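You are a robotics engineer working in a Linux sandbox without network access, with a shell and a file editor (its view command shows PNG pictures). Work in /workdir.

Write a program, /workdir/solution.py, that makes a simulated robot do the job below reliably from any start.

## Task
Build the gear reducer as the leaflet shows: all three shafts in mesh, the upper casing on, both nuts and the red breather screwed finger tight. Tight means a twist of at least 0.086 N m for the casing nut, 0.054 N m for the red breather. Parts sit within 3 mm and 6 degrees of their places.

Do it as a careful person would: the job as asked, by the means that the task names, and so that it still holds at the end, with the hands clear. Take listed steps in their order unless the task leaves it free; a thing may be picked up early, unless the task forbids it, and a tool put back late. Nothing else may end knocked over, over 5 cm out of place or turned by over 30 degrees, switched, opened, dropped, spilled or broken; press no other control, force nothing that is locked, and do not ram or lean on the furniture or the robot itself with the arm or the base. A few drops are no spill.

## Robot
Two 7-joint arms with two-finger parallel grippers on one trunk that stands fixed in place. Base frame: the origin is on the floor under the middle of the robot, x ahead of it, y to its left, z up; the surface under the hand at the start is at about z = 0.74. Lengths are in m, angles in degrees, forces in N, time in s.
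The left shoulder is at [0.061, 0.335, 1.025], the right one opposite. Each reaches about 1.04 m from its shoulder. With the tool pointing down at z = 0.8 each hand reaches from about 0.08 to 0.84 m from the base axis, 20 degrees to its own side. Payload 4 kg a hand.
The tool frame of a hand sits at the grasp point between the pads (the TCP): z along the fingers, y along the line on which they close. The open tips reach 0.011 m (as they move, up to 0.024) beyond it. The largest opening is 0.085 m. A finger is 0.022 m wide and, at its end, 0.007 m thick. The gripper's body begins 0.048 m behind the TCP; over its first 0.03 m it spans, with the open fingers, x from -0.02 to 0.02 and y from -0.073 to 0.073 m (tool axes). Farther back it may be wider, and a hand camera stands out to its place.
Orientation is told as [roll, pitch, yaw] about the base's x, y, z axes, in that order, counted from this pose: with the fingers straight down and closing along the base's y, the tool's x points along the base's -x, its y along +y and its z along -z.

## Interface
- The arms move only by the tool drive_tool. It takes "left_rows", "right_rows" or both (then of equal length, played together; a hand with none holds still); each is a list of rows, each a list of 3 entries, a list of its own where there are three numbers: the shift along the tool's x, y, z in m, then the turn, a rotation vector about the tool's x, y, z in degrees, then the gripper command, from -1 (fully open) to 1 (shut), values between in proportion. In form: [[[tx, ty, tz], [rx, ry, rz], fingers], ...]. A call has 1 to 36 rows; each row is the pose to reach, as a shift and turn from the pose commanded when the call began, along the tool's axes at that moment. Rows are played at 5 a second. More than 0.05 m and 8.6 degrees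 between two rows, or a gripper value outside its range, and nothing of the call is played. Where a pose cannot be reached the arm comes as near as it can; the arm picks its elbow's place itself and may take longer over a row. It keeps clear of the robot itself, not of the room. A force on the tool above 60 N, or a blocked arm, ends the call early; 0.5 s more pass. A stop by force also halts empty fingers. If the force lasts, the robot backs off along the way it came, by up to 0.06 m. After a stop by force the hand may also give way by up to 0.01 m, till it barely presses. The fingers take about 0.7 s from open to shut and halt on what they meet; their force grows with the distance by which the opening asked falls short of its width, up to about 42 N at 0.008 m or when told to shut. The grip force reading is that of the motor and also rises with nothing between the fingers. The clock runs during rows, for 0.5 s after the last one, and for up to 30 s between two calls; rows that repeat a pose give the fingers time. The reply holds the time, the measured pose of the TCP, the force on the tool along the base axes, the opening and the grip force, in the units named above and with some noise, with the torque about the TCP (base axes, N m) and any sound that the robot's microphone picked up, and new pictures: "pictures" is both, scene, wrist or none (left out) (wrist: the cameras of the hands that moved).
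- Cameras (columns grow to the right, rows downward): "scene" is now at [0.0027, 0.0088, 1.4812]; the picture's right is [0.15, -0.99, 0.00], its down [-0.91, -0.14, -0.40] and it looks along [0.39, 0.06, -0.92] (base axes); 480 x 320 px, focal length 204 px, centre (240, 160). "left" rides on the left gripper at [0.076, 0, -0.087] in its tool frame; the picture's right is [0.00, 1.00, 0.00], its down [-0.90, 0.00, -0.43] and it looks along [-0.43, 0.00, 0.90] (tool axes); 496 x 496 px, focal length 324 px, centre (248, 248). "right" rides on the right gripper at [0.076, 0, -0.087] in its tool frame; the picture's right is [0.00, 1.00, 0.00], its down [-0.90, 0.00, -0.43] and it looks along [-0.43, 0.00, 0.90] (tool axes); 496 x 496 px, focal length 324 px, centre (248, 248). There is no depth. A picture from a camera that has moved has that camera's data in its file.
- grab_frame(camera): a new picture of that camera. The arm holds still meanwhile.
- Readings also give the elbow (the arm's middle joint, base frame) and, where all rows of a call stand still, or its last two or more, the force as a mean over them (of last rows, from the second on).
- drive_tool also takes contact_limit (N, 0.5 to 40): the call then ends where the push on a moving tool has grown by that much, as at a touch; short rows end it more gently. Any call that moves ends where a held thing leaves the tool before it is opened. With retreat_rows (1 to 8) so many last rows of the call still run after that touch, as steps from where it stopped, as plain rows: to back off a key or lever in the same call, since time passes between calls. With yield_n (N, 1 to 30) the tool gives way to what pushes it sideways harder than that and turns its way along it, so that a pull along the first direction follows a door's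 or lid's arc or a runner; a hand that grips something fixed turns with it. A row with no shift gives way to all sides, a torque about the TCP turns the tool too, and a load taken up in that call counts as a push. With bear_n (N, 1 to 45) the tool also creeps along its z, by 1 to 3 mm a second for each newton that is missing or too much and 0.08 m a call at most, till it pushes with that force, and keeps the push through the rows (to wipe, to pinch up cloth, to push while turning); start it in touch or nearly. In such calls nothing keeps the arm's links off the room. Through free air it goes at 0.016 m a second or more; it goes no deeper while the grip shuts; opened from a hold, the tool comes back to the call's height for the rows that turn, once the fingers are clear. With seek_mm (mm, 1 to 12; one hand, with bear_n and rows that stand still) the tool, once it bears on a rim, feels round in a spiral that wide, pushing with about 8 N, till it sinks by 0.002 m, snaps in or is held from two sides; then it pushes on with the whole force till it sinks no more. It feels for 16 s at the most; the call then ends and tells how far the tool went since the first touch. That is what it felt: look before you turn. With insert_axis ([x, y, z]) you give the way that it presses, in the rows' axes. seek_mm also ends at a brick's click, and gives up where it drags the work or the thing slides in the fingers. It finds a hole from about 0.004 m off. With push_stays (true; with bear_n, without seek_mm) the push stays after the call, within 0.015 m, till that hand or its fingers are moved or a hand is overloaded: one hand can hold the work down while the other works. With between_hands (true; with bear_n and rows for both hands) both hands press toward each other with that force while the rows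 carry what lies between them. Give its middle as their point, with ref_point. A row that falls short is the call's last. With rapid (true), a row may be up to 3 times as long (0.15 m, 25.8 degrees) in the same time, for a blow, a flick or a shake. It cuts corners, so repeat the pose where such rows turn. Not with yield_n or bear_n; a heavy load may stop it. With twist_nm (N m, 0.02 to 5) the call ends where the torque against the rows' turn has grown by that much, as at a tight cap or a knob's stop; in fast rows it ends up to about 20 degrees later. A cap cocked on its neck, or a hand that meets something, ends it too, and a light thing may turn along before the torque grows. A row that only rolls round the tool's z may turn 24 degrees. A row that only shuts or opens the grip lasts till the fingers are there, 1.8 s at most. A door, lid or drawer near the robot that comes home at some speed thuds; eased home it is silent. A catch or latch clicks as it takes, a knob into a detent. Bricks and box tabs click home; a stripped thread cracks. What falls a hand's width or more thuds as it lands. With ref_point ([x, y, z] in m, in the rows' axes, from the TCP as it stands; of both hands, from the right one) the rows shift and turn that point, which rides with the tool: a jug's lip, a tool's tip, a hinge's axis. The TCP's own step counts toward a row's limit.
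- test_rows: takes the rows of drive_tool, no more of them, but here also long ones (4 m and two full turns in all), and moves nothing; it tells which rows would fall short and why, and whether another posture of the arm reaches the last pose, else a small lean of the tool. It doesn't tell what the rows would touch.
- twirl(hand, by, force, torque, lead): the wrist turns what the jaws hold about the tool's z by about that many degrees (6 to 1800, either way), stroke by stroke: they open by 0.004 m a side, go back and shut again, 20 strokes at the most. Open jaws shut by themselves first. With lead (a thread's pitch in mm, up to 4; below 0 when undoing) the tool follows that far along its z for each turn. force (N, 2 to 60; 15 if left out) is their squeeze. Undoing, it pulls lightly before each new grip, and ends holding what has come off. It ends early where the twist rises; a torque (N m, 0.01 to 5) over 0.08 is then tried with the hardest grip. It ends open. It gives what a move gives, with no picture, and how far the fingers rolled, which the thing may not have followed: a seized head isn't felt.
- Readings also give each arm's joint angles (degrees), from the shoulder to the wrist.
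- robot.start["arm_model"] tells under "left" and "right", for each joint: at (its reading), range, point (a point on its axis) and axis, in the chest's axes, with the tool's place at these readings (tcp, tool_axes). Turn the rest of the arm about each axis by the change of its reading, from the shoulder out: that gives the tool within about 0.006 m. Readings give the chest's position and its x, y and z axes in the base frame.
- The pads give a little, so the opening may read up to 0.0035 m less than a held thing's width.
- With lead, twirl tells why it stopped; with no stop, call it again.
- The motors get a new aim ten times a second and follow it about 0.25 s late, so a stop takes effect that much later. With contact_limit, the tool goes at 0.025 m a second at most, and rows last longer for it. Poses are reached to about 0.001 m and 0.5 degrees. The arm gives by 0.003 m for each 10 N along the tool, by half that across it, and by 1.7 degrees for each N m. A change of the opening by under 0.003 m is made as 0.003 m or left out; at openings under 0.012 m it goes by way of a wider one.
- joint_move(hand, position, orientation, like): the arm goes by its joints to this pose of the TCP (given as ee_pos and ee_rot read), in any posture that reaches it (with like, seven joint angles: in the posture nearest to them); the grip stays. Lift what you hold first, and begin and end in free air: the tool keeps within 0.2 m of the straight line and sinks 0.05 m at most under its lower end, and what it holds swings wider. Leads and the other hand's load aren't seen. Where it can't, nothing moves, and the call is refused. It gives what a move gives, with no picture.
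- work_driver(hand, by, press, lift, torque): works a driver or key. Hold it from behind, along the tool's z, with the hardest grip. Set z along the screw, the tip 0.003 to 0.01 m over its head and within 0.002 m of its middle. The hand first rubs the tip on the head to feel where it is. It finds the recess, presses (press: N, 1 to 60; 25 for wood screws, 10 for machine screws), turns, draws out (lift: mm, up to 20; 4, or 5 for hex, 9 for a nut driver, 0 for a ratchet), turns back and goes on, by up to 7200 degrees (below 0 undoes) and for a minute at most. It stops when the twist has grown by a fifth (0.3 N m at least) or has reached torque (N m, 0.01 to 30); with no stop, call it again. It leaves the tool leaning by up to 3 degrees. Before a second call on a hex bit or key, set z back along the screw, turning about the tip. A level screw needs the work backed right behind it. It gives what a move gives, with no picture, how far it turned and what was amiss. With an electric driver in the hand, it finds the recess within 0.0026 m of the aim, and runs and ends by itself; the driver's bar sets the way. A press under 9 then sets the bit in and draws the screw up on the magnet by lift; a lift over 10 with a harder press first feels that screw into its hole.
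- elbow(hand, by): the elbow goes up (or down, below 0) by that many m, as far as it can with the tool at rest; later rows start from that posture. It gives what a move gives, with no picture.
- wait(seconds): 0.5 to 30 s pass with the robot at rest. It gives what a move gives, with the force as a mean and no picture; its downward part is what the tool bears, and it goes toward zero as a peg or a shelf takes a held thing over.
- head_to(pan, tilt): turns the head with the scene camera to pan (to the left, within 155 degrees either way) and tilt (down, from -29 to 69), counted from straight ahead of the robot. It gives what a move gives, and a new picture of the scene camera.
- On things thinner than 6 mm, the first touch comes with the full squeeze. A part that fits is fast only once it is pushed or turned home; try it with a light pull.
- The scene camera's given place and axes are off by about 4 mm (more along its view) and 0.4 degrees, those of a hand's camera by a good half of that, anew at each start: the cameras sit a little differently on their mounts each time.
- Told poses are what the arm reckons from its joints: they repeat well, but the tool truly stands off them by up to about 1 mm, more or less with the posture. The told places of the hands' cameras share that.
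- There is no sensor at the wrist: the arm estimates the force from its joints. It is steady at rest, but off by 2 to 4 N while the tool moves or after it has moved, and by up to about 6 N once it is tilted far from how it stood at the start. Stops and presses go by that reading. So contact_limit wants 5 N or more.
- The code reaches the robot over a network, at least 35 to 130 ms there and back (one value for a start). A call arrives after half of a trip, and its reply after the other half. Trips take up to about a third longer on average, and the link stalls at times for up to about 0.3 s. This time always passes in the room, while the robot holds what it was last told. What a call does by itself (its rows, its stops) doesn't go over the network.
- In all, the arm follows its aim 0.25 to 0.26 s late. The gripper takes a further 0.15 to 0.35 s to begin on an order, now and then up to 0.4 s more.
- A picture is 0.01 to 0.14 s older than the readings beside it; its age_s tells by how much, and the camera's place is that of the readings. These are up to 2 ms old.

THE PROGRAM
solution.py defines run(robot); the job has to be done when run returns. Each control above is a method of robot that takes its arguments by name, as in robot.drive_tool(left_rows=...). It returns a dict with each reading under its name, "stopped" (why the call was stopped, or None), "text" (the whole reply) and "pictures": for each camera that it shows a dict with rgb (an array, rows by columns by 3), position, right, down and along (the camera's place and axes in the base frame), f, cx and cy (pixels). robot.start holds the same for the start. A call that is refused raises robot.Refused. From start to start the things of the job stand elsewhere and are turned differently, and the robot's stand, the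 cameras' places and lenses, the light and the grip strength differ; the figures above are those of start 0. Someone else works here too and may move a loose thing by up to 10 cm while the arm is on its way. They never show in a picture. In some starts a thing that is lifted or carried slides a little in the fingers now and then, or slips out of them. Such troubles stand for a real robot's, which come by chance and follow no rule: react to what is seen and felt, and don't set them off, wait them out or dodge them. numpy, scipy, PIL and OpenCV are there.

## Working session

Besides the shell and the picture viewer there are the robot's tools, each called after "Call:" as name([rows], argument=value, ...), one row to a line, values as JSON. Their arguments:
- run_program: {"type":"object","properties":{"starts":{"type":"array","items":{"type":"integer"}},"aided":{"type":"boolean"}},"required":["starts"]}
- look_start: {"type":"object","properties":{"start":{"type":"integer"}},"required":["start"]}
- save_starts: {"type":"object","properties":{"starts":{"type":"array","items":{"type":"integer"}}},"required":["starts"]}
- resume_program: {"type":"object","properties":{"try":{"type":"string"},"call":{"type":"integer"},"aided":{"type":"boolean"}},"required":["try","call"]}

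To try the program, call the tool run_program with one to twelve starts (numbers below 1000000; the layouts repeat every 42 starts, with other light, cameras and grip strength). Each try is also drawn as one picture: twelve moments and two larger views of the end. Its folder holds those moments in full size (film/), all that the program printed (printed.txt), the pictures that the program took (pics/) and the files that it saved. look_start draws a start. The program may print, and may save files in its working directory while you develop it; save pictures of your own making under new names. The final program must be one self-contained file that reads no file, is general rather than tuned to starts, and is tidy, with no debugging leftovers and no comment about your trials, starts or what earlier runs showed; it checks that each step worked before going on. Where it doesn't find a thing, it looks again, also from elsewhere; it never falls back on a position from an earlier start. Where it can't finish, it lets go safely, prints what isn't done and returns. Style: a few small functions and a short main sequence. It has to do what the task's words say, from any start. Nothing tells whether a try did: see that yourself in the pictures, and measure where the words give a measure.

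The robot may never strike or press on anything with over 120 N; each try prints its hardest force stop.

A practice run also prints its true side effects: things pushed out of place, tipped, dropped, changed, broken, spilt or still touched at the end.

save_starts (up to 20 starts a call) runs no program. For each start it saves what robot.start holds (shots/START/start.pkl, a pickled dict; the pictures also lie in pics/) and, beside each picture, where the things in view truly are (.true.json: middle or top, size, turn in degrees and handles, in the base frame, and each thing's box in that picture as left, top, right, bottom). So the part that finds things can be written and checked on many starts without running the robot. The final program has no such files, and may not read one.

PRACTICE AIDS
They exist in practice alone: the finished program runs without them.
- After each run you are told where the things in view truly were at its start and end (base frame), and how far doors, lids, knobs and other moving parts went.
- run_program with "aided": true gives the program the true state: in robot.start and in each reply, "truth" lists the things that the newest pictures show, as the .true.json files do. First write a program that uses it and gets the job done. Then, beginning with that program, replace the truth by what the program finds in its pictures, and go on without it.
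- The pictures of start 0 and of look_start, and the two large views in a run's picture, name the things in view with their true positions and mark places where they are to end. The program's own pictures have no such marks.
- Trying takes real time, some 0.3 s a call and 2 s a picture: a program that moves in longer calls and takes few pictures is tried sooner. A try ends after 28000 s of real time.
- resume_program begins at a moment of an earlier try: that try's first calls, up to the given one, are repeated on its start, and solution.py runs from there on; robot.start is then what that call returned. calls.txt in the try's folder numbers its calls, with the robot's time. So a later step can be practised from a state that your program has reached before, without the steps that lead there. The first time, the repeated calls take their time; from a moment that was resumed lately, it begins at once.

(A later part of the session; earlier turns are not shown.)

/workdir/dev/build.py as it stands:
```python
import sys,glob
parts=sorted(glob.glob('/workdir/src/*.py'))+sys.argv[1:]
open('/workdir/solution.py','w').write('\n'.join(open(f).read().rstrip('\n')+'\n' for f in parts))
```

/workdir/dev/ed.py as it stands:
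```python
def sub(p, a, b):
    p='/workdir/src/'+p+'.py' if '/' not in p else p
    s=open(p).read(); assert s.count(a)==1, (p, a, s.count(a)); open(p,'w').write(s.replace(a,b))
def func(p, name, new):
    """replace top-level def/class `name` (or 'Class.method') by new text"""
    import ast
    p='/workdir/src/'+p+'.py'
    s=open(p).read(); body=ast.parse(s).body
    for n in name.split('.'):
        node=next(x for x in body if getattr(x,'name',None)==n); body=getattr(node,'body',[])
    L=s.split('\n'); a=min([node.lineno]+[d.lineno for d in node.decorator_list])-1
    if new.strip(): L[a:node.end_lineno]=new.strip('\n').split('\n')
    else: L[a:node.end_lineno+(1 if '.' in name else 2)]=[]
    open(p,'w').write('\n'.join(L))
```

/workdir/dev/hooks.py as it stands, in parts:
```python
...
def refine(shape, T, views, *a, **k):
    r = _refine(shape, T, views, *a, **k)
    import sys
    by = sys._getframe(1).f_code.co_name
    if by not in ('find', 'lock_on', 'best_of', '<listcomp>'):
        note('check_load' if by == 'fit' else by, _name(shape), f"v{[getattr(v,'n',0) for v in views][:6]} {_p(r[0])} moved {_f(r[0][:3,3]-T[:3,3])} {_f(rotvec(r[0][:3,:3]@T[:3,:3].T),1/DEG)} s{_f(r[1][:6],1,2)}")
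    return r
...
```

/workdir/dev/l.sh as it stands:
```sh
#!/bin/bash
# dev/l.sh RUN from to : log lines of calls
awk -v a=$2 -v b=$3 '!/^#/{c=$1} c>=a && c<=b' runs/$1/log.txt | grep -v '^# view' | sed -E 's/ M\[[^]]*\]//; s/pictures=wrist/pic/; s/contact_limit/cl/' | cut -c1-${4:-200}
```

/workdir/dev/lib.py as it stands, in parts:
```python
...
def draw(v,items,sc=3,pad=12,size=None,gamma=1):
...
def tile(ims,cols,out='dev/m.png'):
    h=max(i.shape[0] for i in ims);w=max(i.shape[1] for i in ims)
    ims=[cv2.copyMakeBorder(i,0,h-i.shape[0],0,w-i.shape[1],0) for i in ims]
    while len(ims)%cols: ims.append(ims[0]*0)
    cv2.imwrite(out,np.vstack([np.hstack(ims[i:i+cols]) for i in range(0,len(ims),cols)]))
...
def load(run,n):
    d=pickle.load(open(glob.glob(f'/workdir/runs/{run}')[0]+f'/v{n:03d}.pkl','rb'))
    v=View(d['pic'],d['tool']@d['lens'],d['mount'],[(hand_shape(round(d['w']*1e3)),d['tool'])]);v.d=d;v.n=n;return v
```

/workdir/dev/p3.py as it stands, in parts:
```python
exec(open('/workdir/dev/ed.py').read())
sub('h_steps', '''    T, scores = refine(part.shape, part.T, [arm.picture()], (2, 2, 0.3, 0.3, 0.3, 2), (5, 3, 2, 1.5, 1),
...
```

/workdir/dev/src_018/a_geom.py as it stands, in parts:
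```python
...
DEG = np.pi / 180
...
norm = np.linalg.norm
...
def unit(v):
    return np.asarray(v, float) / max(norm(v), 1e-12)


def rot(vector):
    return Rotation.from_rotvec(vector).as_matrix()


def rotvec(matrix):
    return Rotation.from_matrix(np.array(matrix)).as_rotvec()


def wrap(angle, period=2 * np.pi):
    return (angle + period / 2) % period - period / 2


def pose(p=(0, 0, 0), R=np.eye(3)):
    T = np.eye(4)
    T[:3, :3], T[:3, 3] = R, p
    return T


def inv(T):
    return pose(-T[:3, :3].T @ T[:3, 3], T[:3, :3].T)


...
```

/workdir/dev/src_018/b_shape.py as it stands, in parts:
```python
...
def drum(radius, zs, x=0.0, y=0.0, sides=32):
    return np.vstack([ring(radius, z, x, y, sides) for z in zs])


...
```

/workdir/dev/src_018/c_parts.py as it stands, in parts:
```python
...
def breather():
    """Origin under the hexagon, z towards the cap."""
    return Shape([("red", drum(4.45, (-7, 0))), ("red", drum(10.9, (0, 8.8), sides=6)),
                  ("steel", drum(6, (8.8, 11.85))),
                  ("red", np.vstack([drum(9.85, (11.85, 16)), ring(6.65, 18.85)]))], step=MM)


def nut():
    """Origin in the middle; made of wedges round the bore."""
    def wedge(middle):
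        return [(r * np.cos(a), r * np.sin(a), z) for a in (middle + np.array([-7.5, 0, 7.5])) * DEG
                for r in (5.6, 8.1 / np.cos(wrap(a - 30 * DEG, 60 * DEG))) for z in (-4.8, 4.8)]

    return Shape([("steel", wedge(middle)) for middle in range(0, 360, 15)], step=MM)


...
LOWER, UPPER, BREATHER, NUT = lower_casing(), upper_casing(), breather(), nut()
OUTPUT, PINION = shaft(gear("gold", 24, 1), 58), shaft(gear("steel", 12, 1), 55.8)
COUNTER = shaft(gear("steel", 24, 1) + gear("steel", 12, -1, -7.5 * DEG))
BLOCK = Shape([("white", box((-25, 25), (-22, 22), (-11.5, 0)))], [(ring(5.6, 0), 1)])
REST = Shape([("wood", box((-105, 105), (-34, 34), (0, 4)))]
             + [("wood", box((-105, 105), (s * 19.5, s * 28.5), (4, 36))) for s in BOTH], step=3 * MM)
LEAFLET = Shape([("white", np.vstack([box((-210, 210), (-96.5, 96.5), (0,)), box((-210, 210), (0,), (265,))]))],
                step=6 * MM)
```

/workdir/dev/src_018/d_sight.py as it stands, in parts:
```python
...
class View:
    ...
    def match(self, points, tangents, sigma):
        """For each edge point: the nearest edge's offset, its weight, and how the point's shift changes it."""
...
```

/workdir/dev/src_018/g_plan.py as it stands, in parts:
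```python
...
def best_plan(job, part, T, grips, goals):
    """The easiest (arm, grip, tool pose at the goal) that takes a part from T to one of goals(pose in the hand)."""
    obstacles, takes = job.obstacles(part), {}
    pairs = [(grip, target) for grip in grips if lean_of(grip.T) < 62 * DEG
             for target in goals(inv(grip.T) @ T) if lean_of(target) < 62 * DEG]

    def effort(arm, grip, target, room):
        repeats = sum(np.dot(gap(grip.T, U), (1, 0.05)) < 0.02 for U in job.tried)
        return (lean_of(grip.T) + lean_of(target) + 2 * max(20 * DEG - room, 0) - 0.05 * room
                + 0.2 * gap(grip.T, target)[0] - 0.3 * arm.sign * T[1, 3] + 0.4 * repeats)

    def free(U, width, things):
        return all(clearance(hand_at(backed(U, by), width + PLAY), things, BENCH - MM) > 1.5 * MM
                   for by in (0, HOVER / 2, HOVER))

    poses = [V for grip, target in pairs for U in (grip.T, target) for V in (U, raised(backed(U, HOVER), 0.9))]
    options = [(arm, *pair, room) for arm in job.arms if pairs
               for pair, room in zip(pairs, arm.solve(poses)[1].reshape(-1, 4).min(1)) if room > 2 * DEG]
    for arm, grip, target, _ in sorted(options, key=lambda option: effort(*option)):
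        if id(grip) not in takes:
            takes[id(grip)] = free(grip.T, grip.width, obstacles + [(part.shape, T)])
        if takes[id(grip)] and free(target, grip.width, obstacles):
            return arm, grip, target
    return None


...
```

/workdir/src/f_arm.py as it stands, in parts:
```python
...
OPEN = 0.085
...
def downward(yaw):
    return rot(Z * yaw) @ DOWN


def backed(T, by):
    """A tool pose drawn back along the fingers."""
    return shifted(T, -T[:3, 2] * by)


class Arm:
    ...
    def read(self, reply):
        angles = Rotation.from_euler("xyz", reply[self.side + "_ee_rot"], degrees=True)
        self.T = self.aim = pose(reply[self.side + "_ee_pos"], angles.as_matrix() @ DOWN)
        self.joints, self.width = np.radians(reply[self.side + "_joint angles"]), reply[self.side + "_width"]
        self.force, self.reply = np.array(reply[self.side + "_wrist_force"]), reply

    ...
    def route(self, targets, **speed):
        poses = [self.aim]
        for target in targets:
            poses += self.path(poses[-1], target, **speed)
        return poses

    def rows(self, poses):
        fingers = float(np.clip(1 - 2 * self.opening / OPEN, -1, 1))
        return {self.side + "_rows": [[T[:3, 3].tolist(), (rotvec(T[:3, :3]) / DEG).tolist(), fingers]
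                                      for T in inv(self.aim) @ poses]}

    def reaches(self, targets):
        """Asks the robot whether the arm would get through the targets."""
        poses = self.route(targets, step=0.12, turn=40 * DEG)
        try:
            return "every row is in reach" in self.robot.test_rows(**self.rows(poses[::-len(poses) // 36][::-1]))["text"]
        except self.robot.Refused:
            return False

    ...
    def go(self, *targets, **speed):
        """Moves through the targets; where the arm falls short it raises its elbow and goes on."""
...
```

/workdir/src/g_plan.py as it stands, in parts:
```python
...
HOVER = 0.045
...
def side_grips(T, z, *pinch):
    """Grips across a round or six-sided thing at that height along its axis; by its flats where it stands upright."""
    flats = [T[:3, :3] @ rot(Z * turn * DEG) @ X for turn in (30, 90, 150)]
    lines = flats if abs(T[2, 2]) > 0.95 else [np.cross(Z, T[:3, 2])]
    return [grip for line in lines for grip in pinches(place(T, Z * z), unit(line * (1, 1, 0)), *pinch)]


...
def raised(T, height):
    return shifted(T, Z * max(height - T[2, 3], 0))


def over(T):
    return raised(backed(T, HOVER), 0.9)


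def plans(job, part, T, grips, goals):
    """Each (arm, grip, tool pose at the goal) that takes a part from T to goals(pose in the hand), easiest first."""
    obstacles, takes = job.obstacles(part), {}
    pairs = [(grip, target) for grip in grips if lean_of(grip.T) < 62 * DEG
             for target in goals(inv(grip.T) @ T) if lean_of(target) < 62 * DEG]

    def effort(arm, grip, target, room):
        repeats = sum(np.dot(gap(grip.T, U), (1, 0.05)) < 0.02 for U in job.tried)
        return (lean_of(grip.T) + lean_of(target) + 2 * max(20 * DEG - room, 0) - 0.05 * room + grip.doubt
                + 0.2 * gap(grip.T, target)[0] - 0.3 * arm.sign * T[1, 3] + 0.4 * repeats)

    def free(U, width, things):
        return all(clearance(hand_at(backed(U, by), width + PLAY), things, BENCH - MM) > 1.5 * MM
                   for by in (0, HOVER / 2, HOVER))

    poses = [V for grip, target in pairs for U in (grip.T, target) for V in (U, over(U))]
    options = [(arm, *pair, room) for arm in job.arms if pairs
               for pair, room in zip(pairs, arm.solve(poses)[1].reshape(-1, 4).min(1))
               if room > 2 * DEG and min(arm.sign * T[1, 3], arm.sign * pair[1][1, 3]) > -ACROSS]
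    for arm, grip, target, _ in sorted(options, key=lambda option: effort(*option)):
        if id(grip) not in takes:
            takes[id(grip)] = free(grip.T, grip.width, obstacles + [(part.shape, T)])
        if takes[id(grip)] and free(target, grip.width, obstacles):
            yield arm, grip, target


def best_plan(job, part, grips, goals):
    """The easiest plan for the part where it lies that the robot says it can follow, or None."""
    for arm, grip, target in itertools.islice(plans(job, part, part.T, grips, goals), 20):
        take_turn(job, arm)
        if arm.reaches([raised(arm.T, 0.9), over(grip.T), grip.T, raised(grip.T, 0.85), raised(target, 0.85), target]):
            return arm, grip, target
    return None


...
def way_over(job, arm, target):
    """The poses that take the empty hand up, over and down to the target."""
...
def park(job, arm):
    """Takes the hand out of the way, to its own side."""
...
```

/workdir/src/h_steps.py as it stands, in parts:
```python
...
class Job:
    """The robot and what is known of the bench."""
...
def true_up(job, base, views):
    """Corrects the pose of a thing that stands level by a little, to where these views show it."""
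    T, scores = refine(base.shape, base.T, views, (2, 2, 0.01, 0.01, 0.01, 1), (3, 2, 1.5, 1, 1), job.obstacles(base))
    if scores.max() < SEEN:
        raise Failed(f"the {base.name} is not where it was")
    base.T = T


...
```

View /workdir/dev/m.png

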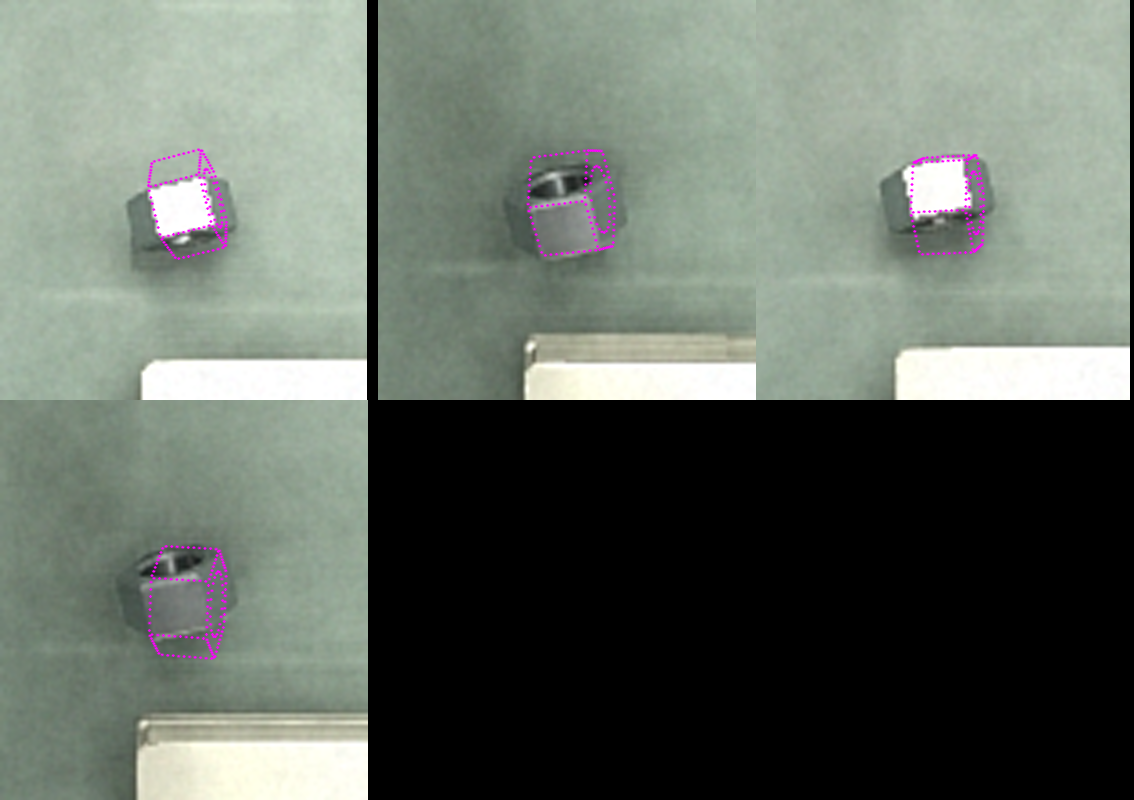

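```bash
cd /workdir && dev/l.sh 020_start5 493 546 190 | grep -v "^[0-9]* [0-9.]* . D 1 pic" | cut -c1-190; awk '!/^#/{c=$1} /^# view/{if(c>493&&c<560)printf "%s:%s ",c,$3}' runs/020_start5/log.txt
```

```text
# settle casing nut v[101, 102] [529.8, -9.2, 820.6] z[-0.0, 0.0, 1.0] x[-0.973, -0.231, -0.0] moved [0.5, 0.7, -0.4] s[0.53, 0.55]
# true_up UPPER v[101, 102] [529.4, -109.3, 794.0] z[0.0, 0.0, 1.0] x[0.004, -1.0, 0.0] moved [-0.4, 0.5, -0.0] [-0.0, -0.0, -0.1] s[0.46, 0.61]
# seated [-0.1, 0.8, -0.4] z[0.0, -0.0, 1.0] x[0.227, -0.974, -0.0]
# DONE 9 call 493 cpu 23
# STEP 10 red breather
495 1074.2 r D 17 p[492.9 -479.7 852.9] r[-0.2 35.1 -90.3] F[0.4 0.1 -0.1] w85.2 g0.0 q[-59.0 54.0 -41.0 83.0 1.0 68.0 116.0]   
498 1077.0 r D 7 p[493.0 -428.6 845.1] r[0.0 5.0 -89.9] F[-0.6 0.7 -1.4] w85.2 g0.0 q[-35.0 37.0 -29.0 101.0 16.0 48.0 90.0]   
# settle plug block v[103, 104] [494.0, -430.9, 751.5] z[-0.0, -0.0, 1.0] x[0.0, 1.0, 0.0] moved [0.8, -0.5, 0.0] s[0.74, 0.83]
501 1079.9 r D 7 p[561.1 -359.7 851.8] r[0.0 34.9 -89.8] F[0.1 -0.4 0.2] w85.2 g0.0 q[-45.0 55.0 -42.0 83.0 -0.0 60.0 105.0]   
504 1082.8 r D 7 p[561.2 -308.5 843.7] r[0.1 5.1 -90.1] F[-1.0 0.1 -1.9] w85.2 g0.0 q[-16.0 41.0 -26.0 91.0 15.0 51.0 77.0]   
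# settle red breather v[105, 106] [562.1, -311.4, 749.4] z[-0.696, 0.713, 0.085] x[-0.39, -0.276, -0.878] moved [0.2, -0.6, -0.0] s[0.59, 0.58]
# plan red breather none
# plan red breather right grip [554.8, -304.0, 774.3] z[0.0, 0.0, -1.0] x[0.699, -0.715, 0.0] to [489.4, -315.4, 775.4] z[-0.014, 0.008, -1.0] x[-0.866, 0.5, 0.016]
507 1094.2 r D 21 p[555.1 -303.9 819.1] r[0.1 0.0 134.2] F[-1.1 1.3 -1.0] w85.2 g0.1 q[12.0 40.0 15.0 94.0 -13.0 47.0 -38.0]   
# reach_for BREATHER v[107] [562.8, -310.9, 749.6] z[-0.708, 0.701, 0.083] x[-0.382, -0.282, -0.88] moved [0.7, 0.5, -0.0] [0.0, -0.2, 0.9] s[0.66]
509 1097.0 r D 3 p[555.2 -303.9 819.2] r[0.1 0.0 134.2] F[-1.0 1.0 -1.1] w30.8 g0.1 q[12.0 40.0 15.0 94.0 -13.0 47.0 -38.0]   
510 1097.9 r D 2 p[555.4 -303.6 794.4] r[0.0 0.1 135.3] F[-0.3 1.2 -2.0] w30.8 g0.0 q[12.0 43.0 14.0 96.0 -13.0 43.0 -36.0]   
511 1099.9 r D 7 cl=10 p[555.1 -303.3 773.6] r[0.0 0.0 135.3] F[-2.1 0.6 0.3] w30.8 g0.0 q[11.0 45.0 13.0 96.0 -14.0 41.0 -36.0]   
512 1101.7 r D 3 p[555.2 -303.3 774.7] r[0.0 0.1 135.3] F[-2.4 -0.7 -0.2] w18.8 g43.7 q[11.0 45.0 13.0 96.0 -14.0 41.0 -36.0]   
513 1103.0 r D 4 p[554.6 -303.3 788.5] r[0.0 0.0 135.3] F[-1.8 -0.5 -1.3] w18.8 g43.7 q[11.0 43.0 13.0 96.0 -14.0 42.0 -36.0]   
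# check_load BREATHER v[108] [562.1, -310.1, 763.2] z[-0.684, 0.724, 0.089] x[-0.403, -0.273, -0.873] moved [-0.1, 0.6, 0.0] [-0.4, 0.7, -1.9] s[0.59]
# check_load BREATHER v[108] [562.1, -310.2, 763.4] z[-0.669, 0.737, 0.093] x[-0.42, -0.272, -0.866] moved [-0.1, 0.6, 0.1] [-0.7, 1.5, -2.9] s[0.61]
# check_load BREATHER v[108] [557.1, -305.1, 748.1] z[-0.702, 0.695, 0.154] x[-0.419, -0.229, -0.879] moved [-5.1, 5.7, -7.1] [3.3, 2.3, -0.1] s[0.31]
# check_load BREATHER v[108] [562.1, -309.7, 763.4] z[-0.698, 0.716, -0.002] x[-0.346, -0.341, -0.874] moved [-0.1, 1.0, -7.8] [-4.3, -2.8, -0.9] s[0.6]
516 1110.9 r D 21 p[502.9 -311.7 787.5] r[-1.2 0.3 -66.7] F[1.0 -2.1 -1.8] w18.8 g43.4 q[-17.0 43.0 -29.0 104.0 30.0 42.0 84.0]   
517 1112.9 r D 7 p[490.7 -314.4 790.9] r[-1.2 1.6 -27.1] F[-1.6 0.5 -2.7] w18.8 g43.7 q[-24.0 46.0 -40.0 105.0 40.0 46.0 115.0]   
# carry  [2.3s]
518 1115.7 r D 10 cl=7 p[489.9 -314.1 774.6] r[-1.2 1.6 -27.1] F[1.2 -0.5 -0.3] w18.8 g44.0 q[-23.0 47.0 -38.0 106.0 41.0 44.0 114.0] STOP stopped in row 10 (right hand): the force on the to
519 1117.0 r D 2 cl=7 p[489.8 -313.9 774.6] r[-1.5 0.9 -27.2] F[1.2 -1.1 0.3] w18.8 g43.6 q[-22.0 47.0 -38.0 107.0 42.0 43.0 113.0] STOP stopped in row 2 (right hand): the force on the tool 
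520 1118.5 r D 3 p[489.8 -313.9 774.6] r[-1.5 0.9 -27.2] F[1.3 -1.3 -0.4] w29.6 g0.0 q[-22.0 47.0 -38.0 107.0 42.0 43.0 113.0]   
521 1119.9 r D 4 p[491.4 -314.1 819.7] r[-1.5 0.9 -27.2] F[-1.0 -0.3 -1.4] w29.6 g0.1 q[-24.0 43.0 -42.0 105.0 38.0 50.0 117.0]   
# relay red breather [7.9s]
523 1123.8 r D 16 p[479.6 -359.4 851.5] r[0.1 35.1 -89.6] F[0.0 -0.2 0.2] w85.2 g0.0 q[-55.0 50.0 -48.0 100.0 2.0 53.0 106.0]   
526 1126.7 r D 7 p[479.8 -308.5 844.4] r[-0.2 5.2 -90.1] F[0.8 -0.5 -0.4] w85.2 g0.1 q[-22.0 34.0 -30.0 107.0 16.0 43.0 74.0]   
# settle red breather v[109, 110] [478.4, -309.8, 749.6] z[0.873, -0.48, 0.083] x[0.31, 0.416, -0.855] moved [-1.5, 0.1, 0.0] s[0.55, 0.51]
# plan red breather right grip [500.4, -321.9, 769.4] z[-0.527, 0.29, -0.799] x[-0.7, 0.385, 0.602] to [494.3, -413.2, 778.2] z[-0.012, -0.746, -0.666] x[0.011, 0.666, -0.746]
529 1131.3 r D 15 p[524.3 -334.8 805.0] r[0.0 37.3 -28.5] F[0.0 1.5 -0.9] w85.2 g0.0 q[-26.0 70.0 -45.0 60.0 21.0 94.0 140.0]   
530 1133.4 r elbow hand=right by=0.2 p[524.2 -335.0 805.0] r[0.1 37.2 -28.5] F[-1.6 1.9 -1.4] w85.2 g0.1 q[-12.0 63.0 -9.0 61.0 -6.0 92.0 159.0]   
# reach_for BREATHER v[111] [479.3, -310.4, 749.2] z[0.882, -0.466, 0.077] x[0.299, 0.426, -0.854] moved [0.9, -0.6, -0.4] [0.3, 0.2, 1.0] s[0.68]
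532 1135.9 r D 3 p[524.2 -335.1 804.8] r[0.1 37.3 -28.5] F[-1.6 1.8 -1.5] w31.2 g0.0 q[-12.0 63.0 -9.0 61.0 -6.0 92.0 159.0]   
533 1136.9 r D 2 p[512.1 -327.8 784.9] r[0.1 37.2 -28.0] F[-1.9 0.7 -0.7] w31.2 g0.2 q[-12.0 63.0 -9.0 65.0 -5.0 88.0 159.0]   
534 1138.8 r D 7 cl=10 p[500.6 -321.8 768.3] r[0.1 37.2 -28.0] F[0.5 1.5 -1.8] w31.2 g0.1 q[-12.0 63.0 -10.0 68.0 -5.0 84.0 159.0]   
535 1140.6 r D 3 p[501.7 -322.0 768.9] r[0.1 37.2 -28.0] F[0.4 1.2 -0.5] w20.0 g44.0 q[-12.0 63.0 -10.0 68.0 -5.0 84.0 159.0]   
536 1142.0 r D 4 p[501.2 -321.7 783.3] r[0.1 37.2 -28.0] F[-0.1 0.0 -0.9] w20.0 g44.0 q[-12.0 62.0 -10.0 68.0 -5.0 85.0 159.0]   
# check_load BREATHER v[112] [478.6, -310.4, 763.2] z[0.879, -0.474, 0.053] x[0.281, 0.424, -0.861] moved [-0.1, -0.3, -0.1] [0.1, 1.5, -0.5] s[0.61]
539 1148.9 r D 21 p[495.1 -413.7 801.0] r[-0.4 -48.1 -90.7] F[-1.8 1.0 -2.0] w20.0 g43.5 q[44.0 58.0 41.0 104.0 18.0 43.0 60.0]   
# carry  [1.3s]
# check_load BREATHER v[113] [494.0, -431.2, 774.4] z[0.002, -0.031, 1.0] x[0.486, -0.873, -0.028] moved [-0.0, -0.0, 0.0] [0.0, 0.1, -0.2] s[0.68]
# true_up BLOCK v[113] [494.6, -434.3, 751.5] z[-0.0, -0.0, 1.0] x[0.002, 1.0, 0.0] moved [0.6, -3.4, 0.0] [-0.0, 0.0, -0.1] s[0.51]
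541 1151.3 r D 5 p[494.9 -415.6 788.8] r[-0.4 -49.5 -90.8] F[-1.4 1.1 -0.8] w20.0 g43.6 q[45.0 60.0 41.0 104.0 18.0 42.0 58.0]   
542 1152.7 r D 6 cl=10 p[495.6 -415.0 787.6] r[-0.3 -50.0 -90.9] F[-0.9 0.2 -0.2] w20.0 g44.1 q[45.0 61.0 41.0 104.0 18.0 42.0 58.0] STOP stopped in row 4 (right hand): the force on the tool
543 1154.0 r D 5 cl=10 p[495.4 -415.9 786.7] r[-0.2 -50.1 -90.8] F[-1.7 0.3 -1.0] w20.0 g44.1 q[45.0 61.0 41.0 104.0 18.0 42.0 58.0] STOP stopped in row 4 (right hand): the force on the tool
# short 9.0075199100359
544 1155.4 r D 4 p[495.9 -416.1 801.2] r[-0.1 -49.5 -90.8] F[-1.0 -0.1 -2.6] w20.0 g43.9 q[45.0 58.0 42.0 104.0 19.0 43.0 58.0]   
# check_load BREATHER v[114] [494.8, -434.5, 774.9] z[-0.001, -0.007, 1.0] x[0.485, -0.875, -0.006] moved [-0.0, -0.0, -0.0] [0.1, 0.0, -0.2] s[0.69]
# true_up BLOCK v[114] [494.3, -437.3, 751.5] z[-0.0, -0.0, 1.0] x[0.007, 1.0, 0.0] moved [-0.3, -3.0, 0.0] [0.0, -0.0, -0.3] s[0.47]
546 1157.8 r D 5 p[495.3 -418.9 788.1] r[-0.1 -49.5 -90.8] F[-0.9 -0.6 -1.0] w20.0 g43.5 q[44.0 60.0 41.0 104.0 19.0 41.0 58.0]   
496:103 499:104 502:105 505:106 508:107 514:108 524:109 527:110 531:111 537:112 540:113 545:114 549:115 553:116 
```

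```bash
cd /workdir && cat > dev/t7.py <<'EOF'
exec(open('/workdir/dev/lib.py').read())
ims=[]
for n in (103,104,113,114,115,116):
    v=load('020_start5',n); 
    items=[(BLOCK,v.d['parts'][4])]
    if v.d['load']: items.append((BREATHER,v.d['tool']@v.d['load'][1]))
    print(n,[(t['name'],t['centre']) for t in v.d['truth'] if 'breather' in t['name'] or 'block' in t['name']])
    ims.append(draw(v,items,size=440,pad=35))
tile(ims,3)
EOF
python3 dev/t7.py
```

```text
103 [('red breather', [0.559, -0.306, 0.75]), ('plug block', [0.495, -0.43, 0.746])]
104 [('red breather', [0.559, -0.306, 0.75]), ('plug block', [0.495, -0.43, 0.746])]
113 [('red breather', [0.494, -0.431, 0.778]), ('plug block', [0.495, -0.43, 0.746])]
114 [('red breather', [0.495, -0.434, 0.778]), ('plug block', [0.495, -0.432, 0.746])]
115 [('red breather', [0.494, -0.437, 0.778]), ('plug block', [0.495, -0.432, 0.746])]
116 [('red breather', [0.494, -0.437, 0.777]), ('plug block', [0.495, -0.432, 0.746])]
```

View /workdir/dev/m.png

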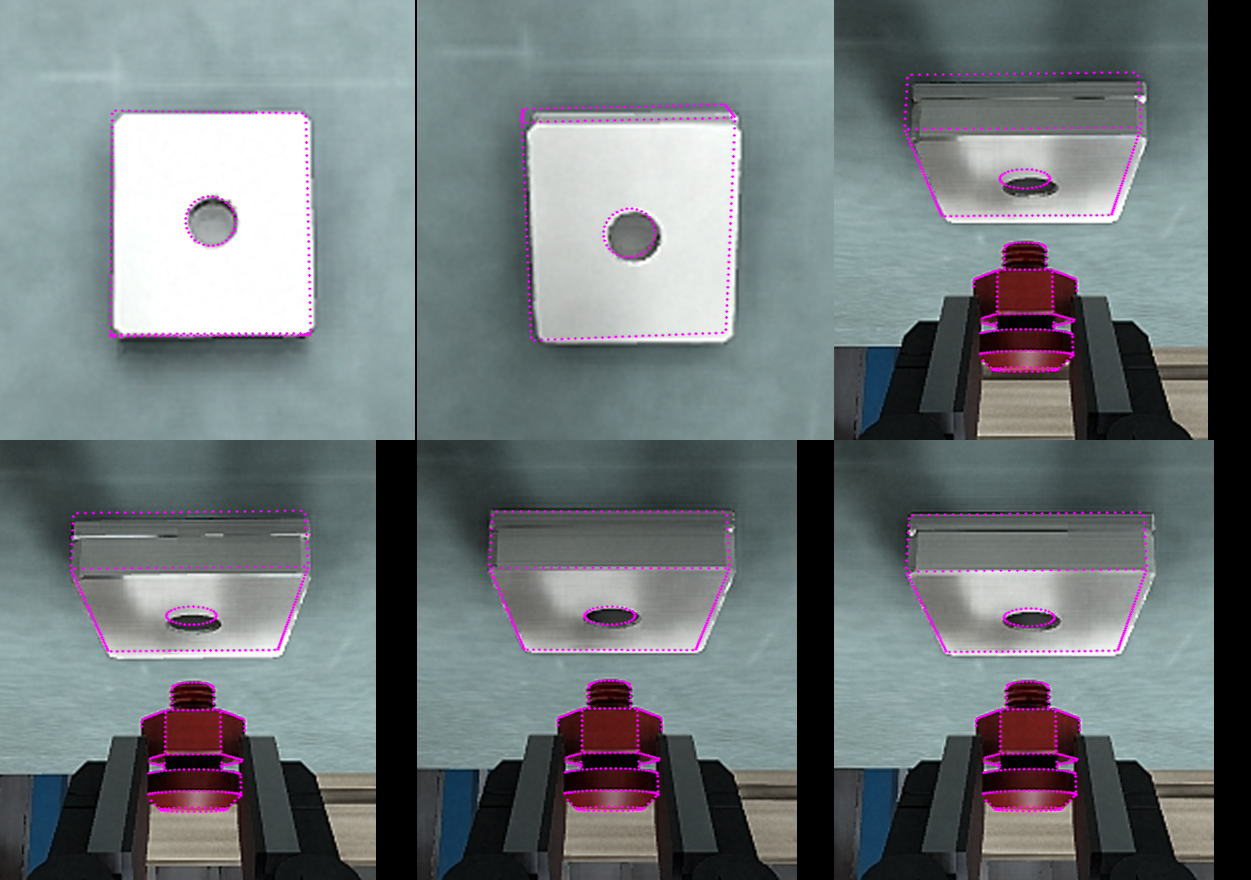

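```bash
cd /workdir && cat > dev/t8.py <<'EOF'
import re,collections
exec(open('/workdir/dev/lib.py').read())
shapes=[LEAFLET,LOWER,UPPER,REST,BLOCK,OUTPUT,PINION,COUNTER,BREATHER,NUT,NUT]
R=collections.defaultdict(list)
for d in sorted(glob.glob('runs/020*')+glob.glob('runs/018*4[2467]')):
    L=[l for l in open(d+'/log.txt') if l.startswith('#')]
    for i,l in enumerate(L):
        m=re.match(r'# true_up (\w+) v\[(\d+)\] ',l)
        if not m or not re.match('# (short|touch)',L[i+1]): continue
        v=load(d[5:],int(m[2])); k=shapes.index(globals()[m[1]]); T0=v.d['parts'][k]
        name,held=v.d['load']
        others=[(s,T) for j,(s,T) in enumerate(zip(shapes,v.d['parts'])) if T is not None and j!=k and norm(T[:3,3]-T0[:3,3])<0.07]+[({'o':OUTPUT,'co':COUNTER,'p':PINION,'u':UPPER,'ca':NUT,'r':BREATHER}[name[:2] if name[0]=='c' else name[0]],v.d['tool']@held)]
        out=[]
        for zs in (0.01,0.3,2):
            T,s=refine(shapes[k],T0,[v],(2,2,zs,.01,.01,1),(4,3,2,1.5,1,1),others); out.append(np.r_[(T-T0)[:3,3]*1e3,s])
        short=float(L[i+1].split()[2]); R[m[1]+' '+name].append(np.r_[short,np.concatenate(out)])
        if m[1]=='BLOCK': print(d[9:],m[2],f'{short:.1f} view z {v.T[2,2]:.2f}',*[np.round(o,1) for o in out])
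for k,a in R.items():
    a=np.array(a); a=a[a[:,0]<3]
    print(k,len(a),'short %.2f±%.2f'%(a[:,0].mean(),a[:,0].std()),'z(.3) %.2f±%.2f'%(a[:,7].mean(),a[:,7].std()),'short-z ±%.2f'%(a[:,0]-a[:,7]).std(),'xy diff %.2f'%norm(a[:,5:7]-a[:,1:3],axis=1).mean(),'score',a[:,4].mean().round(2),a[:,8].mean().round(2))
EOF
python3 dev/t8.py
```

```text
start42 141 -0.2 view z -0.90 [ 0.   1.  -0.   0.7] [ 0.   0.9 -0.2  0.7] [ 0.   0.9 -0.6  0.7]
start44 198 0.9 view z -0.92 [-0.2  0.6 -0.   0.8] [-0.2  0.6 -0.1  0.8] [-0.2  0.6 -0.3  0.8]
start46 294 1.2 view z -0.91 [ 0.3  0.9 -0.   0.6] [ 0.3  0.9 -0.1  0.6] [ 0.2  0.8 -0.8  0.6]
start46 347 2.2 view z -0.96 [0.7 1.2 0.  0.9] [0.7 1.2 0.  0.9] [0.7 1.3 0.2 0.9]
start47 292 4.4 view z -0.90 [1.8 0.9 0.  0.7] [1.8 0.9 0.2 0.7] [1.9 1.  1.1 0.7]
start47 293 4.9 view z -0.91 [-0.9 -0.8  0.   0.7] [-0.9 -0.7  0.4  0.7] [-0.9 -0.6  1.6  0.8]
start47 294 4.9 view z -0.91 [-0.4 -0.4  0.   0.7] [-0.4 -0.3  0.4  0.7] [ 0.1 -0.1  1.8  0.8]
start47 295 4.9 view z -0.92 [-1.2 -0.9  0.   0.6] [-1.  -0.8  0.6  0.7] [-0.8 -0.6  2.1  0.8]
start47 319 1.9 view z -0.22 [-0.2 -2.   0.   0.5] [0.6 0.1 1.2 0.6] [1.  0.8 1.6 0.6]
start19 127 0.0 view z -0.92 [-0.7  0.9  0.   0.8] [-0.8  0.9  0.1  0.8] [-0.8  1.   0.2  0.7]
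start46 142 0.6 view z -0.91 [ 0.2  0.  -0.   0.7] [ 0.2  0.1 -0.1  0.7] [ 0.1  0.2 -0.9  0.6]
start49 121 1.8 view z -0.36 [-0.5 -1.7  0.   0.6] [-0.  -0.7  0.6  0.6] [ 0.3 -0.2  1.   0.6]
start5 113 9.0 view z -0.29 [ 0.8 -3.6  0.   0.5] [ 1.3 -0.6  1.6  0.7] [1.3 0.1 1.9 0.7]
start5 114 10.0 view z -0.27 [ 0.5 -3.1  0.   0.5] [0.5 0.3 1.8 0.7] [0.6 1.2 2.2 0.7]
start5 115 9.9 view z -0.26 [0.9 0.2 0.  0.5] [0.7 3.3 1.6 0.7] [0.7 4.  2.  0.8]
start5 116 10.3 view z -0.26 [-0.  -0.2  0.   0.5] [0.6 2.7 1.6 0.6] [0.7 3.8 2.2 0.7]
start5 141 1.7 view z -0.91 [1.9 1.4 0.  0.6] [1.9 1.4 0.2 0.6] [1.6 1.7 1.4 0.6]
start6 146 0.9 view z -0.24 [-0.  -0.4  0.   0.7] [-0.3  0.1  0.2  0.7] [-0.3  0.2  0.3  0.7]
start6 175 1.2 view z -0.27 [-0.1 -0.7  0.   0.7] [-0.3 -0.2  0.3  0.7] [-0.3 -0.1  0.3  0.7]
LOWER output shaft 10 short 0.40±0.28 z(.3) 0.05±0.19 short-z ±0.25 xy diff 0.02 score 0.69 0.69
LOWER countershaft 6 short 0.29±0.22 z(.3) 0.30±0.18 short-z ±0.13 xy diff 0.03 score 0.66 0.67
LOWER pinion shaft 10 short 0.29±0.49 z(.3) 0.22±0.20 short-z ±0.50 xy diff 0.05 score 0.66 0.67
LOWER upper casing 9 short 0.44±0.36 z(.3) 0.16±0.14 short-z ±0.44 xy diff 0.02 score 0.7 0.7
UPPER casing nut 17 short -0.81±0.63 z(.3) 0.11±0.25 short-z ±0.66 xy diff 0.08 score 0.6 0.6
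BLOCK red breather 11 short 1.10±0.73 z(.3) 0.20±0.39 short-z ±0.61 xy diff 0.41 score 0.67 0.69
UPPER red breather 5 short -0.77±0.78 z(.3) -0.08±0.11 short-z ±0.72 xy diff 0.01 score 0.6 0.6
```

```bash
cd /workdir && dev/l.sh 020_start49 404 420 260 | grep -v "D 1 pic"; dev/l.sh 020_start46 220 231 200; dev/l.sh 020_start19 325 331 200;  dev/l.sh 020_start5 285 292 200; dev/l.sh 020_start5 179 185 200 | grep "^#"
```

```text
405 1021.7 r D 7 p[367.1 -188.7 845.1] r[0.0 5.0 -90.0] F[0.4 1.6 1.0] w85.2 g0.1 q[19.0 22.0 -2.0 125.0 -8.0 32.0 76.0]   
# settle red breather v[95, 96] [366.4, -190.2, 749.5] z[-0.996, 0.081, 0.04] x[-0.01, -0.541, 0.841] moved [-0.1, 0.3, -0.0] s[0.59, 0.62]
407 1026.8 r D 17 p[350.4 -619.9 980.4] r[-0.1 0.0 -89.8] F[0.0 1.9 -1.4] w85.2 g0.1 q[-34.0 18.0 15.0 98.0 -5.0 65.0 140.0]   
# plan red breather left grip [338.8, -188.0, 766.8] z[0.705, -0.057, -0.707] x[-0.705, 0.057, -0.707] to [451.7, -266.6, 779.9] z[-0.313, -0.601, -0.735] x[-0.339, -0.652, 0.678]
409 1033.2 l D 24 p[369.2 145.7 909.2] r[25.5 8.1 -111.5] F[2.0 2.8 1.9] w85.2 g0.1 q[76.0 8.0 35.0 137.0 38.0 18.0 -143.0]   
410 1035.4 l D 19 p[316.0 -1.7 883.1] r[30.8 -18.0 -67.6] F[-0.2 1.4 -0.1] w85.2 g0.2 q[121.0 37.0 65.0 128.0 -9.0 16.0 -176.0]   left hand out of reach approached as far as the arm can: row 8 (row 8: the arm would meet the robot's body; short by 0.011 m and 3
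411 1036.2 l elbow hand=left by=0.2 p[316.3 -1.0 882.8] r[30.7 -17.9 -67.7] F[0.7 1.5 -0.7] w85.2 g0.0 q[121.0 37.0 65.0 128.0 -9.0 16.0 -176.0]   
412 1037.2 l D 13 p[316.6 2.4 883.1] r[31.0 -17.2 -68.5] F[1.1 1.5 1.1] w85.2 g0.0 q[121.0 37.0 66.0 128.0 -11.0 16.0 -173.0]   left hand out of reach approached as far as the arm can: row 2 (row 2: the arm would meet the robot's body; short by 0.015 m and 5.0
413 1038.0 l elbow hand=left by=0.2 p[316.6 2.5 883.0] r[31.0 -17.2 -68.5] F[0.9 1.5 1.0] w85.2 g0.1 q[121.0 37.0 66.0 128.0 -11.0 16.0 -173.0]   
414 1039.2 l D 14 p[317.1 2.8 883.8] r[31.0 -17.1 -68.3] F[3.3 0.8 -0.7] w85.2 g0.1 q[121.0 37.0 66.0 128.0 -11.0 16.0 -172.0]   left hand out of reach approached as far as the arm can: row 3 (row 3: the arm would meet the robot's body; short by 0.015 m and 5.
415 1040.1 l elbow hand=left by=0.2 p[317.0 2.9 883.7] r[31.0 -17.1 -68.3] F[3.4 0.9 -0.5] w85.2 g0.2 q[121.0 37.0 66.0 128.0 -11.0 16.0 -172.0]   
# MISHAP the left arm: it fell short
# ENDED 9 call 415 cpu 1
# STEP 10 red breather
416 1041.1 l wait seconds=0.5 p[317.0 2.9 883.7] r[31.0 -17.1 -68.3] F[3.2 0.9 -0.5] w85.2 g0.0 q[121.0 37.0 66.0 128.0 -11.0 16.0 -172.0]   
417 1047.0 l D 24 p[395.3 463.6 952.2] r[-5.2 7.9 142.8] F[3.0 -1.1 0.1] w85.2 g0.0 q[-20.0 8.0 7.0 118.0 -8.0 46.0 69.0]   
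418 1049.5 l D 10 p[351.0 619.1 979.8] r[-0.1 0.0 89.9] F[1.8 1.1 -0.4] w85.2 g0.0 q[-40.0 17.0 7.0 98.0 -2.0 64.0 138.0]   
419 1050.6 r wait seconds=0.5 p[350.4 -619.7 980.4] r[-0.1 0.0 -89.8] F[0.0 -0.3 0.6] w85.2 g0.1 q[-34.0 18.0 15.0 98.0 -5.0 65.0 140.0]   
220 404.7 r D 3 p[711.4 69.4 786.4] r[35.3 12.3 -114.5] F[1.2 -0.8 0.9] w56.0 g34.9 q[49.0 63.0 15.0 63.0 29.0 34.0 -4.0]   
221 405.8 r D 3 p[711.0 69.0 800.0] r[35.1 12.3 -114.6] F[-0.1 -1.0 -5.3] w56.0 g34.4 q[48.0 62.0 14.0 63.0 29.0 35.0 -3.0]   
222 406.6 r D 1 pic p[711.0 69.2 800.0] r[35.1 12.3 -114.6] F[-0.3 -1.1 -5.5] w56.0 g34.9 q[48.0 62.0 14.0 63.0 29.0 35.0 -3.0]   
# check_load COUNTER v[63] [725.9, 66.6, 779.3] z[0.695, -0.463, 0.55] x[0.41, -0.373, -0.832] moved [-0.3, 0.2, -0.4] [0.3, 0.5, -0.4] s[0.6]
224 420.4 r D 34 p[430.0 -50.4 865.4] r[0.1 -0.3 -90.1] F[0.5 0.0 -3.4] w55.6 g33.5 q[25.0 34.0 -19.0 98.0 14.0 51.0 41.0]   
# carry  [6.4s]
225 421.2 r D 1 pic p[430.1 -50.3 865.6] r[0.1 -0.3 -90.1] F[0.8 0.0 -3.4] w55.6 g33.7 q[25.0 34.0 -19.0 98.0 14.0 51.0 41.0]   
# check_load COUNTER v[64] [430.1, -49.9, 839.8] z[1.0, -0.012, -0.009] x[-0.013, -0.335, -0.942] moved [0.0, 1.2, -0.2] [0.7, -0.0, 0.0] s[0.42]
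# true_up LOWER v[64] [430.0, -58.3, 794.0] z[0.0, -0.0, 1.0] x[-0.002, -1.0, -0.0] moved [-0.2, -0.0, -0.0] [0.0, 0.0, -0.0] s[0.65]
226 422.6 r D 4 p[430.2 -50.3 853.5] r[0.5 -0.3 -89.6] F[0.7 0.0 -3.3] w55.6 g33.0 q[25.0 35.0 -18.0 99.0 15.0 48.0 40.0]   
227 426.4 r D 15 cl=10 p[429.6 -49.9 823.4] r[0.9 0.2 -89.6] F[1.4 0.3 -0.9] w55.6 g33.0 q[26.0 38.0 -17.0 101.0 16.0 43.0 39.0] STOP stopped in row 15 (right hand): the force on the tool changed by a
228 427.9 r D 3 cl=10 p[429.8 -49.9 823.4] r[0.9 0.0 -89.6] F[1.4 2.3 -1.9] w55.6 g33.5 q[26.0 38.0 -17.0 101.0 16.0 43.0 39.0] STOP stopped in row 3 (right hand): the force on the tool changed by as 
# short 3.5914968222195975
229 430.3 r D 9 p[430.2 -51.0 865.7] r[0.3 0.1 -89.5] F[0.7 0.0 -6.1] w55.6 g33.6 q[24.0 34.0 -19.0 98.0 14.0 50.0 41.0]   
230 431.0 r D 1 pic p[430.1 -51.1 865.5] r[0.2 0.1 -89.5] F[0.7 0.0 -6.1] w55.6 g33.3 q[24.0 34.0 -19.0 98.0 14.0 50.0 41.0]   
# check_load COUNTER v[65] [430.2, -50.4, 839.4] z[1.0, -0.0, -0.009] x[-0.009, -0.318, -0.948] moved [0.0, 0.1, -0.3] [0.6, 0.1, 0.1] s[0.44]
# true_up LOWER v[65] [430.0, -57.9, 794.0] z[0.0, -0.0, 1.0] x[-0.001, -1.0, -0.0] moved [-0.0, 0.3, -0.0] [0.0, 0.0, 0.0] s[0.66]
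231 432.3 r D 5 p[430.1 -53.2 859.3] r[0.6 4.0 -89.4] F[-0.2 -0.2 1.9] w0.0 g1.6 q[21.0 33.0 -21.0 102.0 12.0 45.0 44.0] STOP stopped in row 3 (right hand): the held thing left the tool; the commanded
# MISHAP the right arm: stopped in row 3 (right hand): the held thing left the tool
# ENDED 4 call 231 cpu 41
# STEP 5 countershaft
325 858.1 r D 7 p[546.0 -278.0 846.6] r[-0.2 5.1 -90.2] F[-0.6 -1.6 -2.4] w85.1 g0.1 q[-12.0 39.0 -24.0 94.0 13.0 50.0 75.0]   
326 858.9 r D 1 pic p[545.9 -278.0 846.4] r[-0.3 5.1 -90.2] F[-0.6 -1.1 -2.4] w85.1 g0.0 q[-12.0 39.0 -24.0 94.0 13.0 50.0 75.0]   
# settle plug block v[73, 74] [546.0, -279.7, 751.5] z[0.0, 0.0, 1.0] x[0.001, 1.0, -0.0] moved [0.6, 0.4, 0.0] s[0.84, 0.84]
327 862.5 r D 15 p[349.8 -620.3 980.4] r[0.1 -0.1 -89.9] F[-1.1 -3.0 1.1] w85.1 g0.1 q[-62.0 19.0 -22.0 98.0 8.0 65.0 127.0]   
329 867.6 l D 22 p[724.5 110.4 853.3] r[0.1 35.0 90.1] F[2.7 0.6 -0.4] w85.1 g0.0 q[2.0 63.0 -4.0 49.0 -33.0 70.0 98.0]   
330 868.4 l D 1 pic p[724.4 110.7 853.2] r[0.1 35.0 90.1] F[2.7 0.6 -0.3] w85.1 g0.1 q[2.0 63.0 -4.0 49.0 -33.0 70.0 98.0]   
285 478.4 r D 1 pic p[528.7 -106.9 889.5] r[0.2 5.1 -89.9] F[0.8 0.9 -0.5] w85.2 g0.1 q[34.0 36.0 18.0 88.0 -18.0 57.0 81.0]   
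# settle upper casing v[79, 80] [529.1, -109.7, 794.3] z[-0.009, 0.002, 1.0] x[0.002, -1.0, 0.002] moved [-0.6, -1.2, -1.1] s[0.61, 0.65]
# true_up LOWER v[79, 80] [529.2, -108.9, 794.0] z[0.0, -0.0, 1.0] x[0.0, -1.0, -0.0] moved [0.4, 0.9, -0.0] [0.0, -0.0, -0.3] s[0.65, 0.61]
# seated [0.8, -0.1, 0.3] z[-0.002, -0.009, 1.0] x[1.0, 0.002, 0.002]
# DONE 7 call 285 cpu 12
# STEP 8 casing nut
287 481.9 r D 13 p[336.5 -367.6 849.0] r[0.1 35.0 -89.8] F[0.6 0.4 -0.2] w85.2 g0.0 q[-28.0 31.0 13.0 124.0 -39.0 58.0 162.0]   
288 482.7 r D 1 pic p[336.6 -367.5 849.1] r[0.1 34.9 -89.8] F[0.4 0.4 -0.2] w85.2 g0.1 q[-28.0 31.0 13.0 124.0 -39.0 58.0 162.0]   
290 484.9 r D 7 p[337.1 -316.9 841.6] r[-0.3 5.1 -90.0] F[-0.4 0.0 -1.0] w85.2 g0.0 q[20.0 19.0 28.0 134.0 -26.0 33.0 120.0]   
291 485.6 r D 1 pic p[337.0 -317.0 841.4] r[-0.4 5.1 -90.0] F[-0.3 0.0 -0.9] w85.2 g0.1 q[20.0 19.0 28.0 134.0 -26.0 33.0 120.0]   
# settle casing nut v[81, 82] [337.3, -318.4, 744.8] z[-0.0, -0.0, 1.0] x[0.626, 0.78, 0.0] moved [-0.0, 0.4, 0.0] s[0.62, 0.62]
# plan casing nut none
# plan casing nut right grip [342.9, -319.2, 766.0] z[-0.256, 0.039, -0.966] x[0.955, -0.147, -0.259] to [422.8, -314.9, 766.0] z[-0.129, 0.224, -0.966] x[0.483, -0.837, -0.259]
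# settle pinion shaft v[50, 51] [529.7, -55.2, 796.1] z[1.0, 0.007, 0.031] x[0.01, 0.853, -0.522] moved [-0.2, -0.9, 1.5] s[0.42, 0.5]
# true_up LOWER v[50, 51] [529.0, -108.2, 794.0] z[-0.0, -0.0, 1.0] x[-0.002, -1.0, -0.0] moved [-0.9, -0.7, 0.0] [-0.0, 0.0, -0.1] s[0.54, 0.52]
# settle output shaft v[50, 51] [528.5, -144.5, 796.2] z[-1.0, -0.0, 0.014] x[-0.013, -0.401, -0.916] moved [0.1, 1.7, 1.9] s[0.46, 0.59]
# seated [-0.7, 2.2, 0.4] z[0.002, 0.014, 1.0] x[0.401, -0.916, 0.012]
# MISHAP the output shaft is not in its seat
# ENDED 4 call 185 cpu 7
# STEP 5 output shaft
```

```bash
cd /workdir && cat > dev/p4.py <<'EOF'
exec(open('/workdir/dev/ed.py').read())
func('f_arm', 'Arm.rows', '''    def rows(self, poses):
        """The rows for these poses, with turns that run on beyond half a turn."""
        fingers, turn, rows = float(np.clip(1 - 2 * self.opening / OPEN, -1, 1)), np.zeros(3), []
        for T in inv(self.aim) @ poses:
            short = rotvec(T[:3, :3]) / DEG
            turn = min((short + unit(short) * more for more in (0, -360, 360)), key=lambda one: norm(one - turn))
            rows.append([T[:3, 3].tolist(), turn.tolist(), fingers])
        return {self.side + "_rows": rows}
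''')
sub('g_plan', '''        if arm.reaches([raised(arm.T, 0.9), over(grip.T), grip.T, raised(grip.T, 0.85), raised(target, 0.85), target]):
''', '''        onward = grip.T, raised(grip.T, 0.85), raised(target, 0.85), target
        if arm.reaches(way_over(job, arm, backed(grip.T, HOVER)) + onward):
''')
sub('g_plan', '''def over(T):
    return raised(backed(T, HOVER), 0.9)


''', '')
sub('g_plan', '(U, over(U))', '(U, raised(backed(U, HOVER), 0.9))')
sub('h_steps', '(2, 2, 0.01, 0.01, 0.01, 1), (3, 2, 1.5, 1, 1)', '(2, 2, 1.5, 0.01, 0.01, 1), (4, 3, 2, 1.5, 1, 1)')
sub('c_parts', '''("red", drum(10.9, (0, 8.8), sides=6)),''', '''("red", drum(10.9, (0, 8.8), sides=6)[:, [1, 0, 2]]),''')
sub('c_parts', '''wrap(a - 30 * DEG, 60 * DEG)''', '''wrap(a, 60 * DEG)''')
sub('c_parts', '''"""Origin under the hexagon, z towards the cap."""''', '''"""Origin under the hexagon, z towards the cap, x towards a flat."""''')
sub('c_parts', '''"""Origin in the middle; made of wedges round the bore."""''', '''"""Origin in the middle, x towards a flat; made of wedges round the bore."""''')
sub('g_plan', '(30, 90, 150)]', '(0, 60, 120)]')
EOF
python3 dev/p4.py; cat > dev/e8.py <<'EOF'
def run(robot):
    job = Job(robot)
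    for arm in job.arms: park(job, arm)
    L, R = job.arms
    for arm, T in ((R, pose((0.555, -0.3, 0.86), downward(135 * DEG))), (R, pose((0.5, -0.1, 0.86), downward(-60 * DEG) @ rot(Y * 35 * DEG))), (R, pose((0.4, -0.4, 0.86), downward(170 * DEG) @ rot(Y * 30 * DEG))), (R, pose((0.5, -0.1, 0.86), downward(-100 * DEG))),(R, pose((0.5, -0.1, 0.86), downward(-170 * DEG))), (R, pose((0.5, -0.3, 0.86), downward(-110 * DEG) @ rot(Y * -30 * DEG)))):
        poses = arm.route([T], step=0.12, turn=40 * DEG)
        rows = arm.rows(poses)
        plain = {k: [[r[0], (rotvec(rot(np.array(r[1]) * DEG)) / DEG).tolist(), r[2]] for r in v] for k, v in rows.items()}
        print(np.round(list(rows.values())[0][-1][1]), 'unwrapped:', robot.test_rows(**rows)['text'][:90], '| plain:', robot.test_rows(**plain)['text'][:90])
        try: arm.go(T); print('went', np.round(arm.joints / DEG))
        except Failed as e: print(e)
EOF
python3 dev/build.py dev/e8.py
```

```text
(no output)
```

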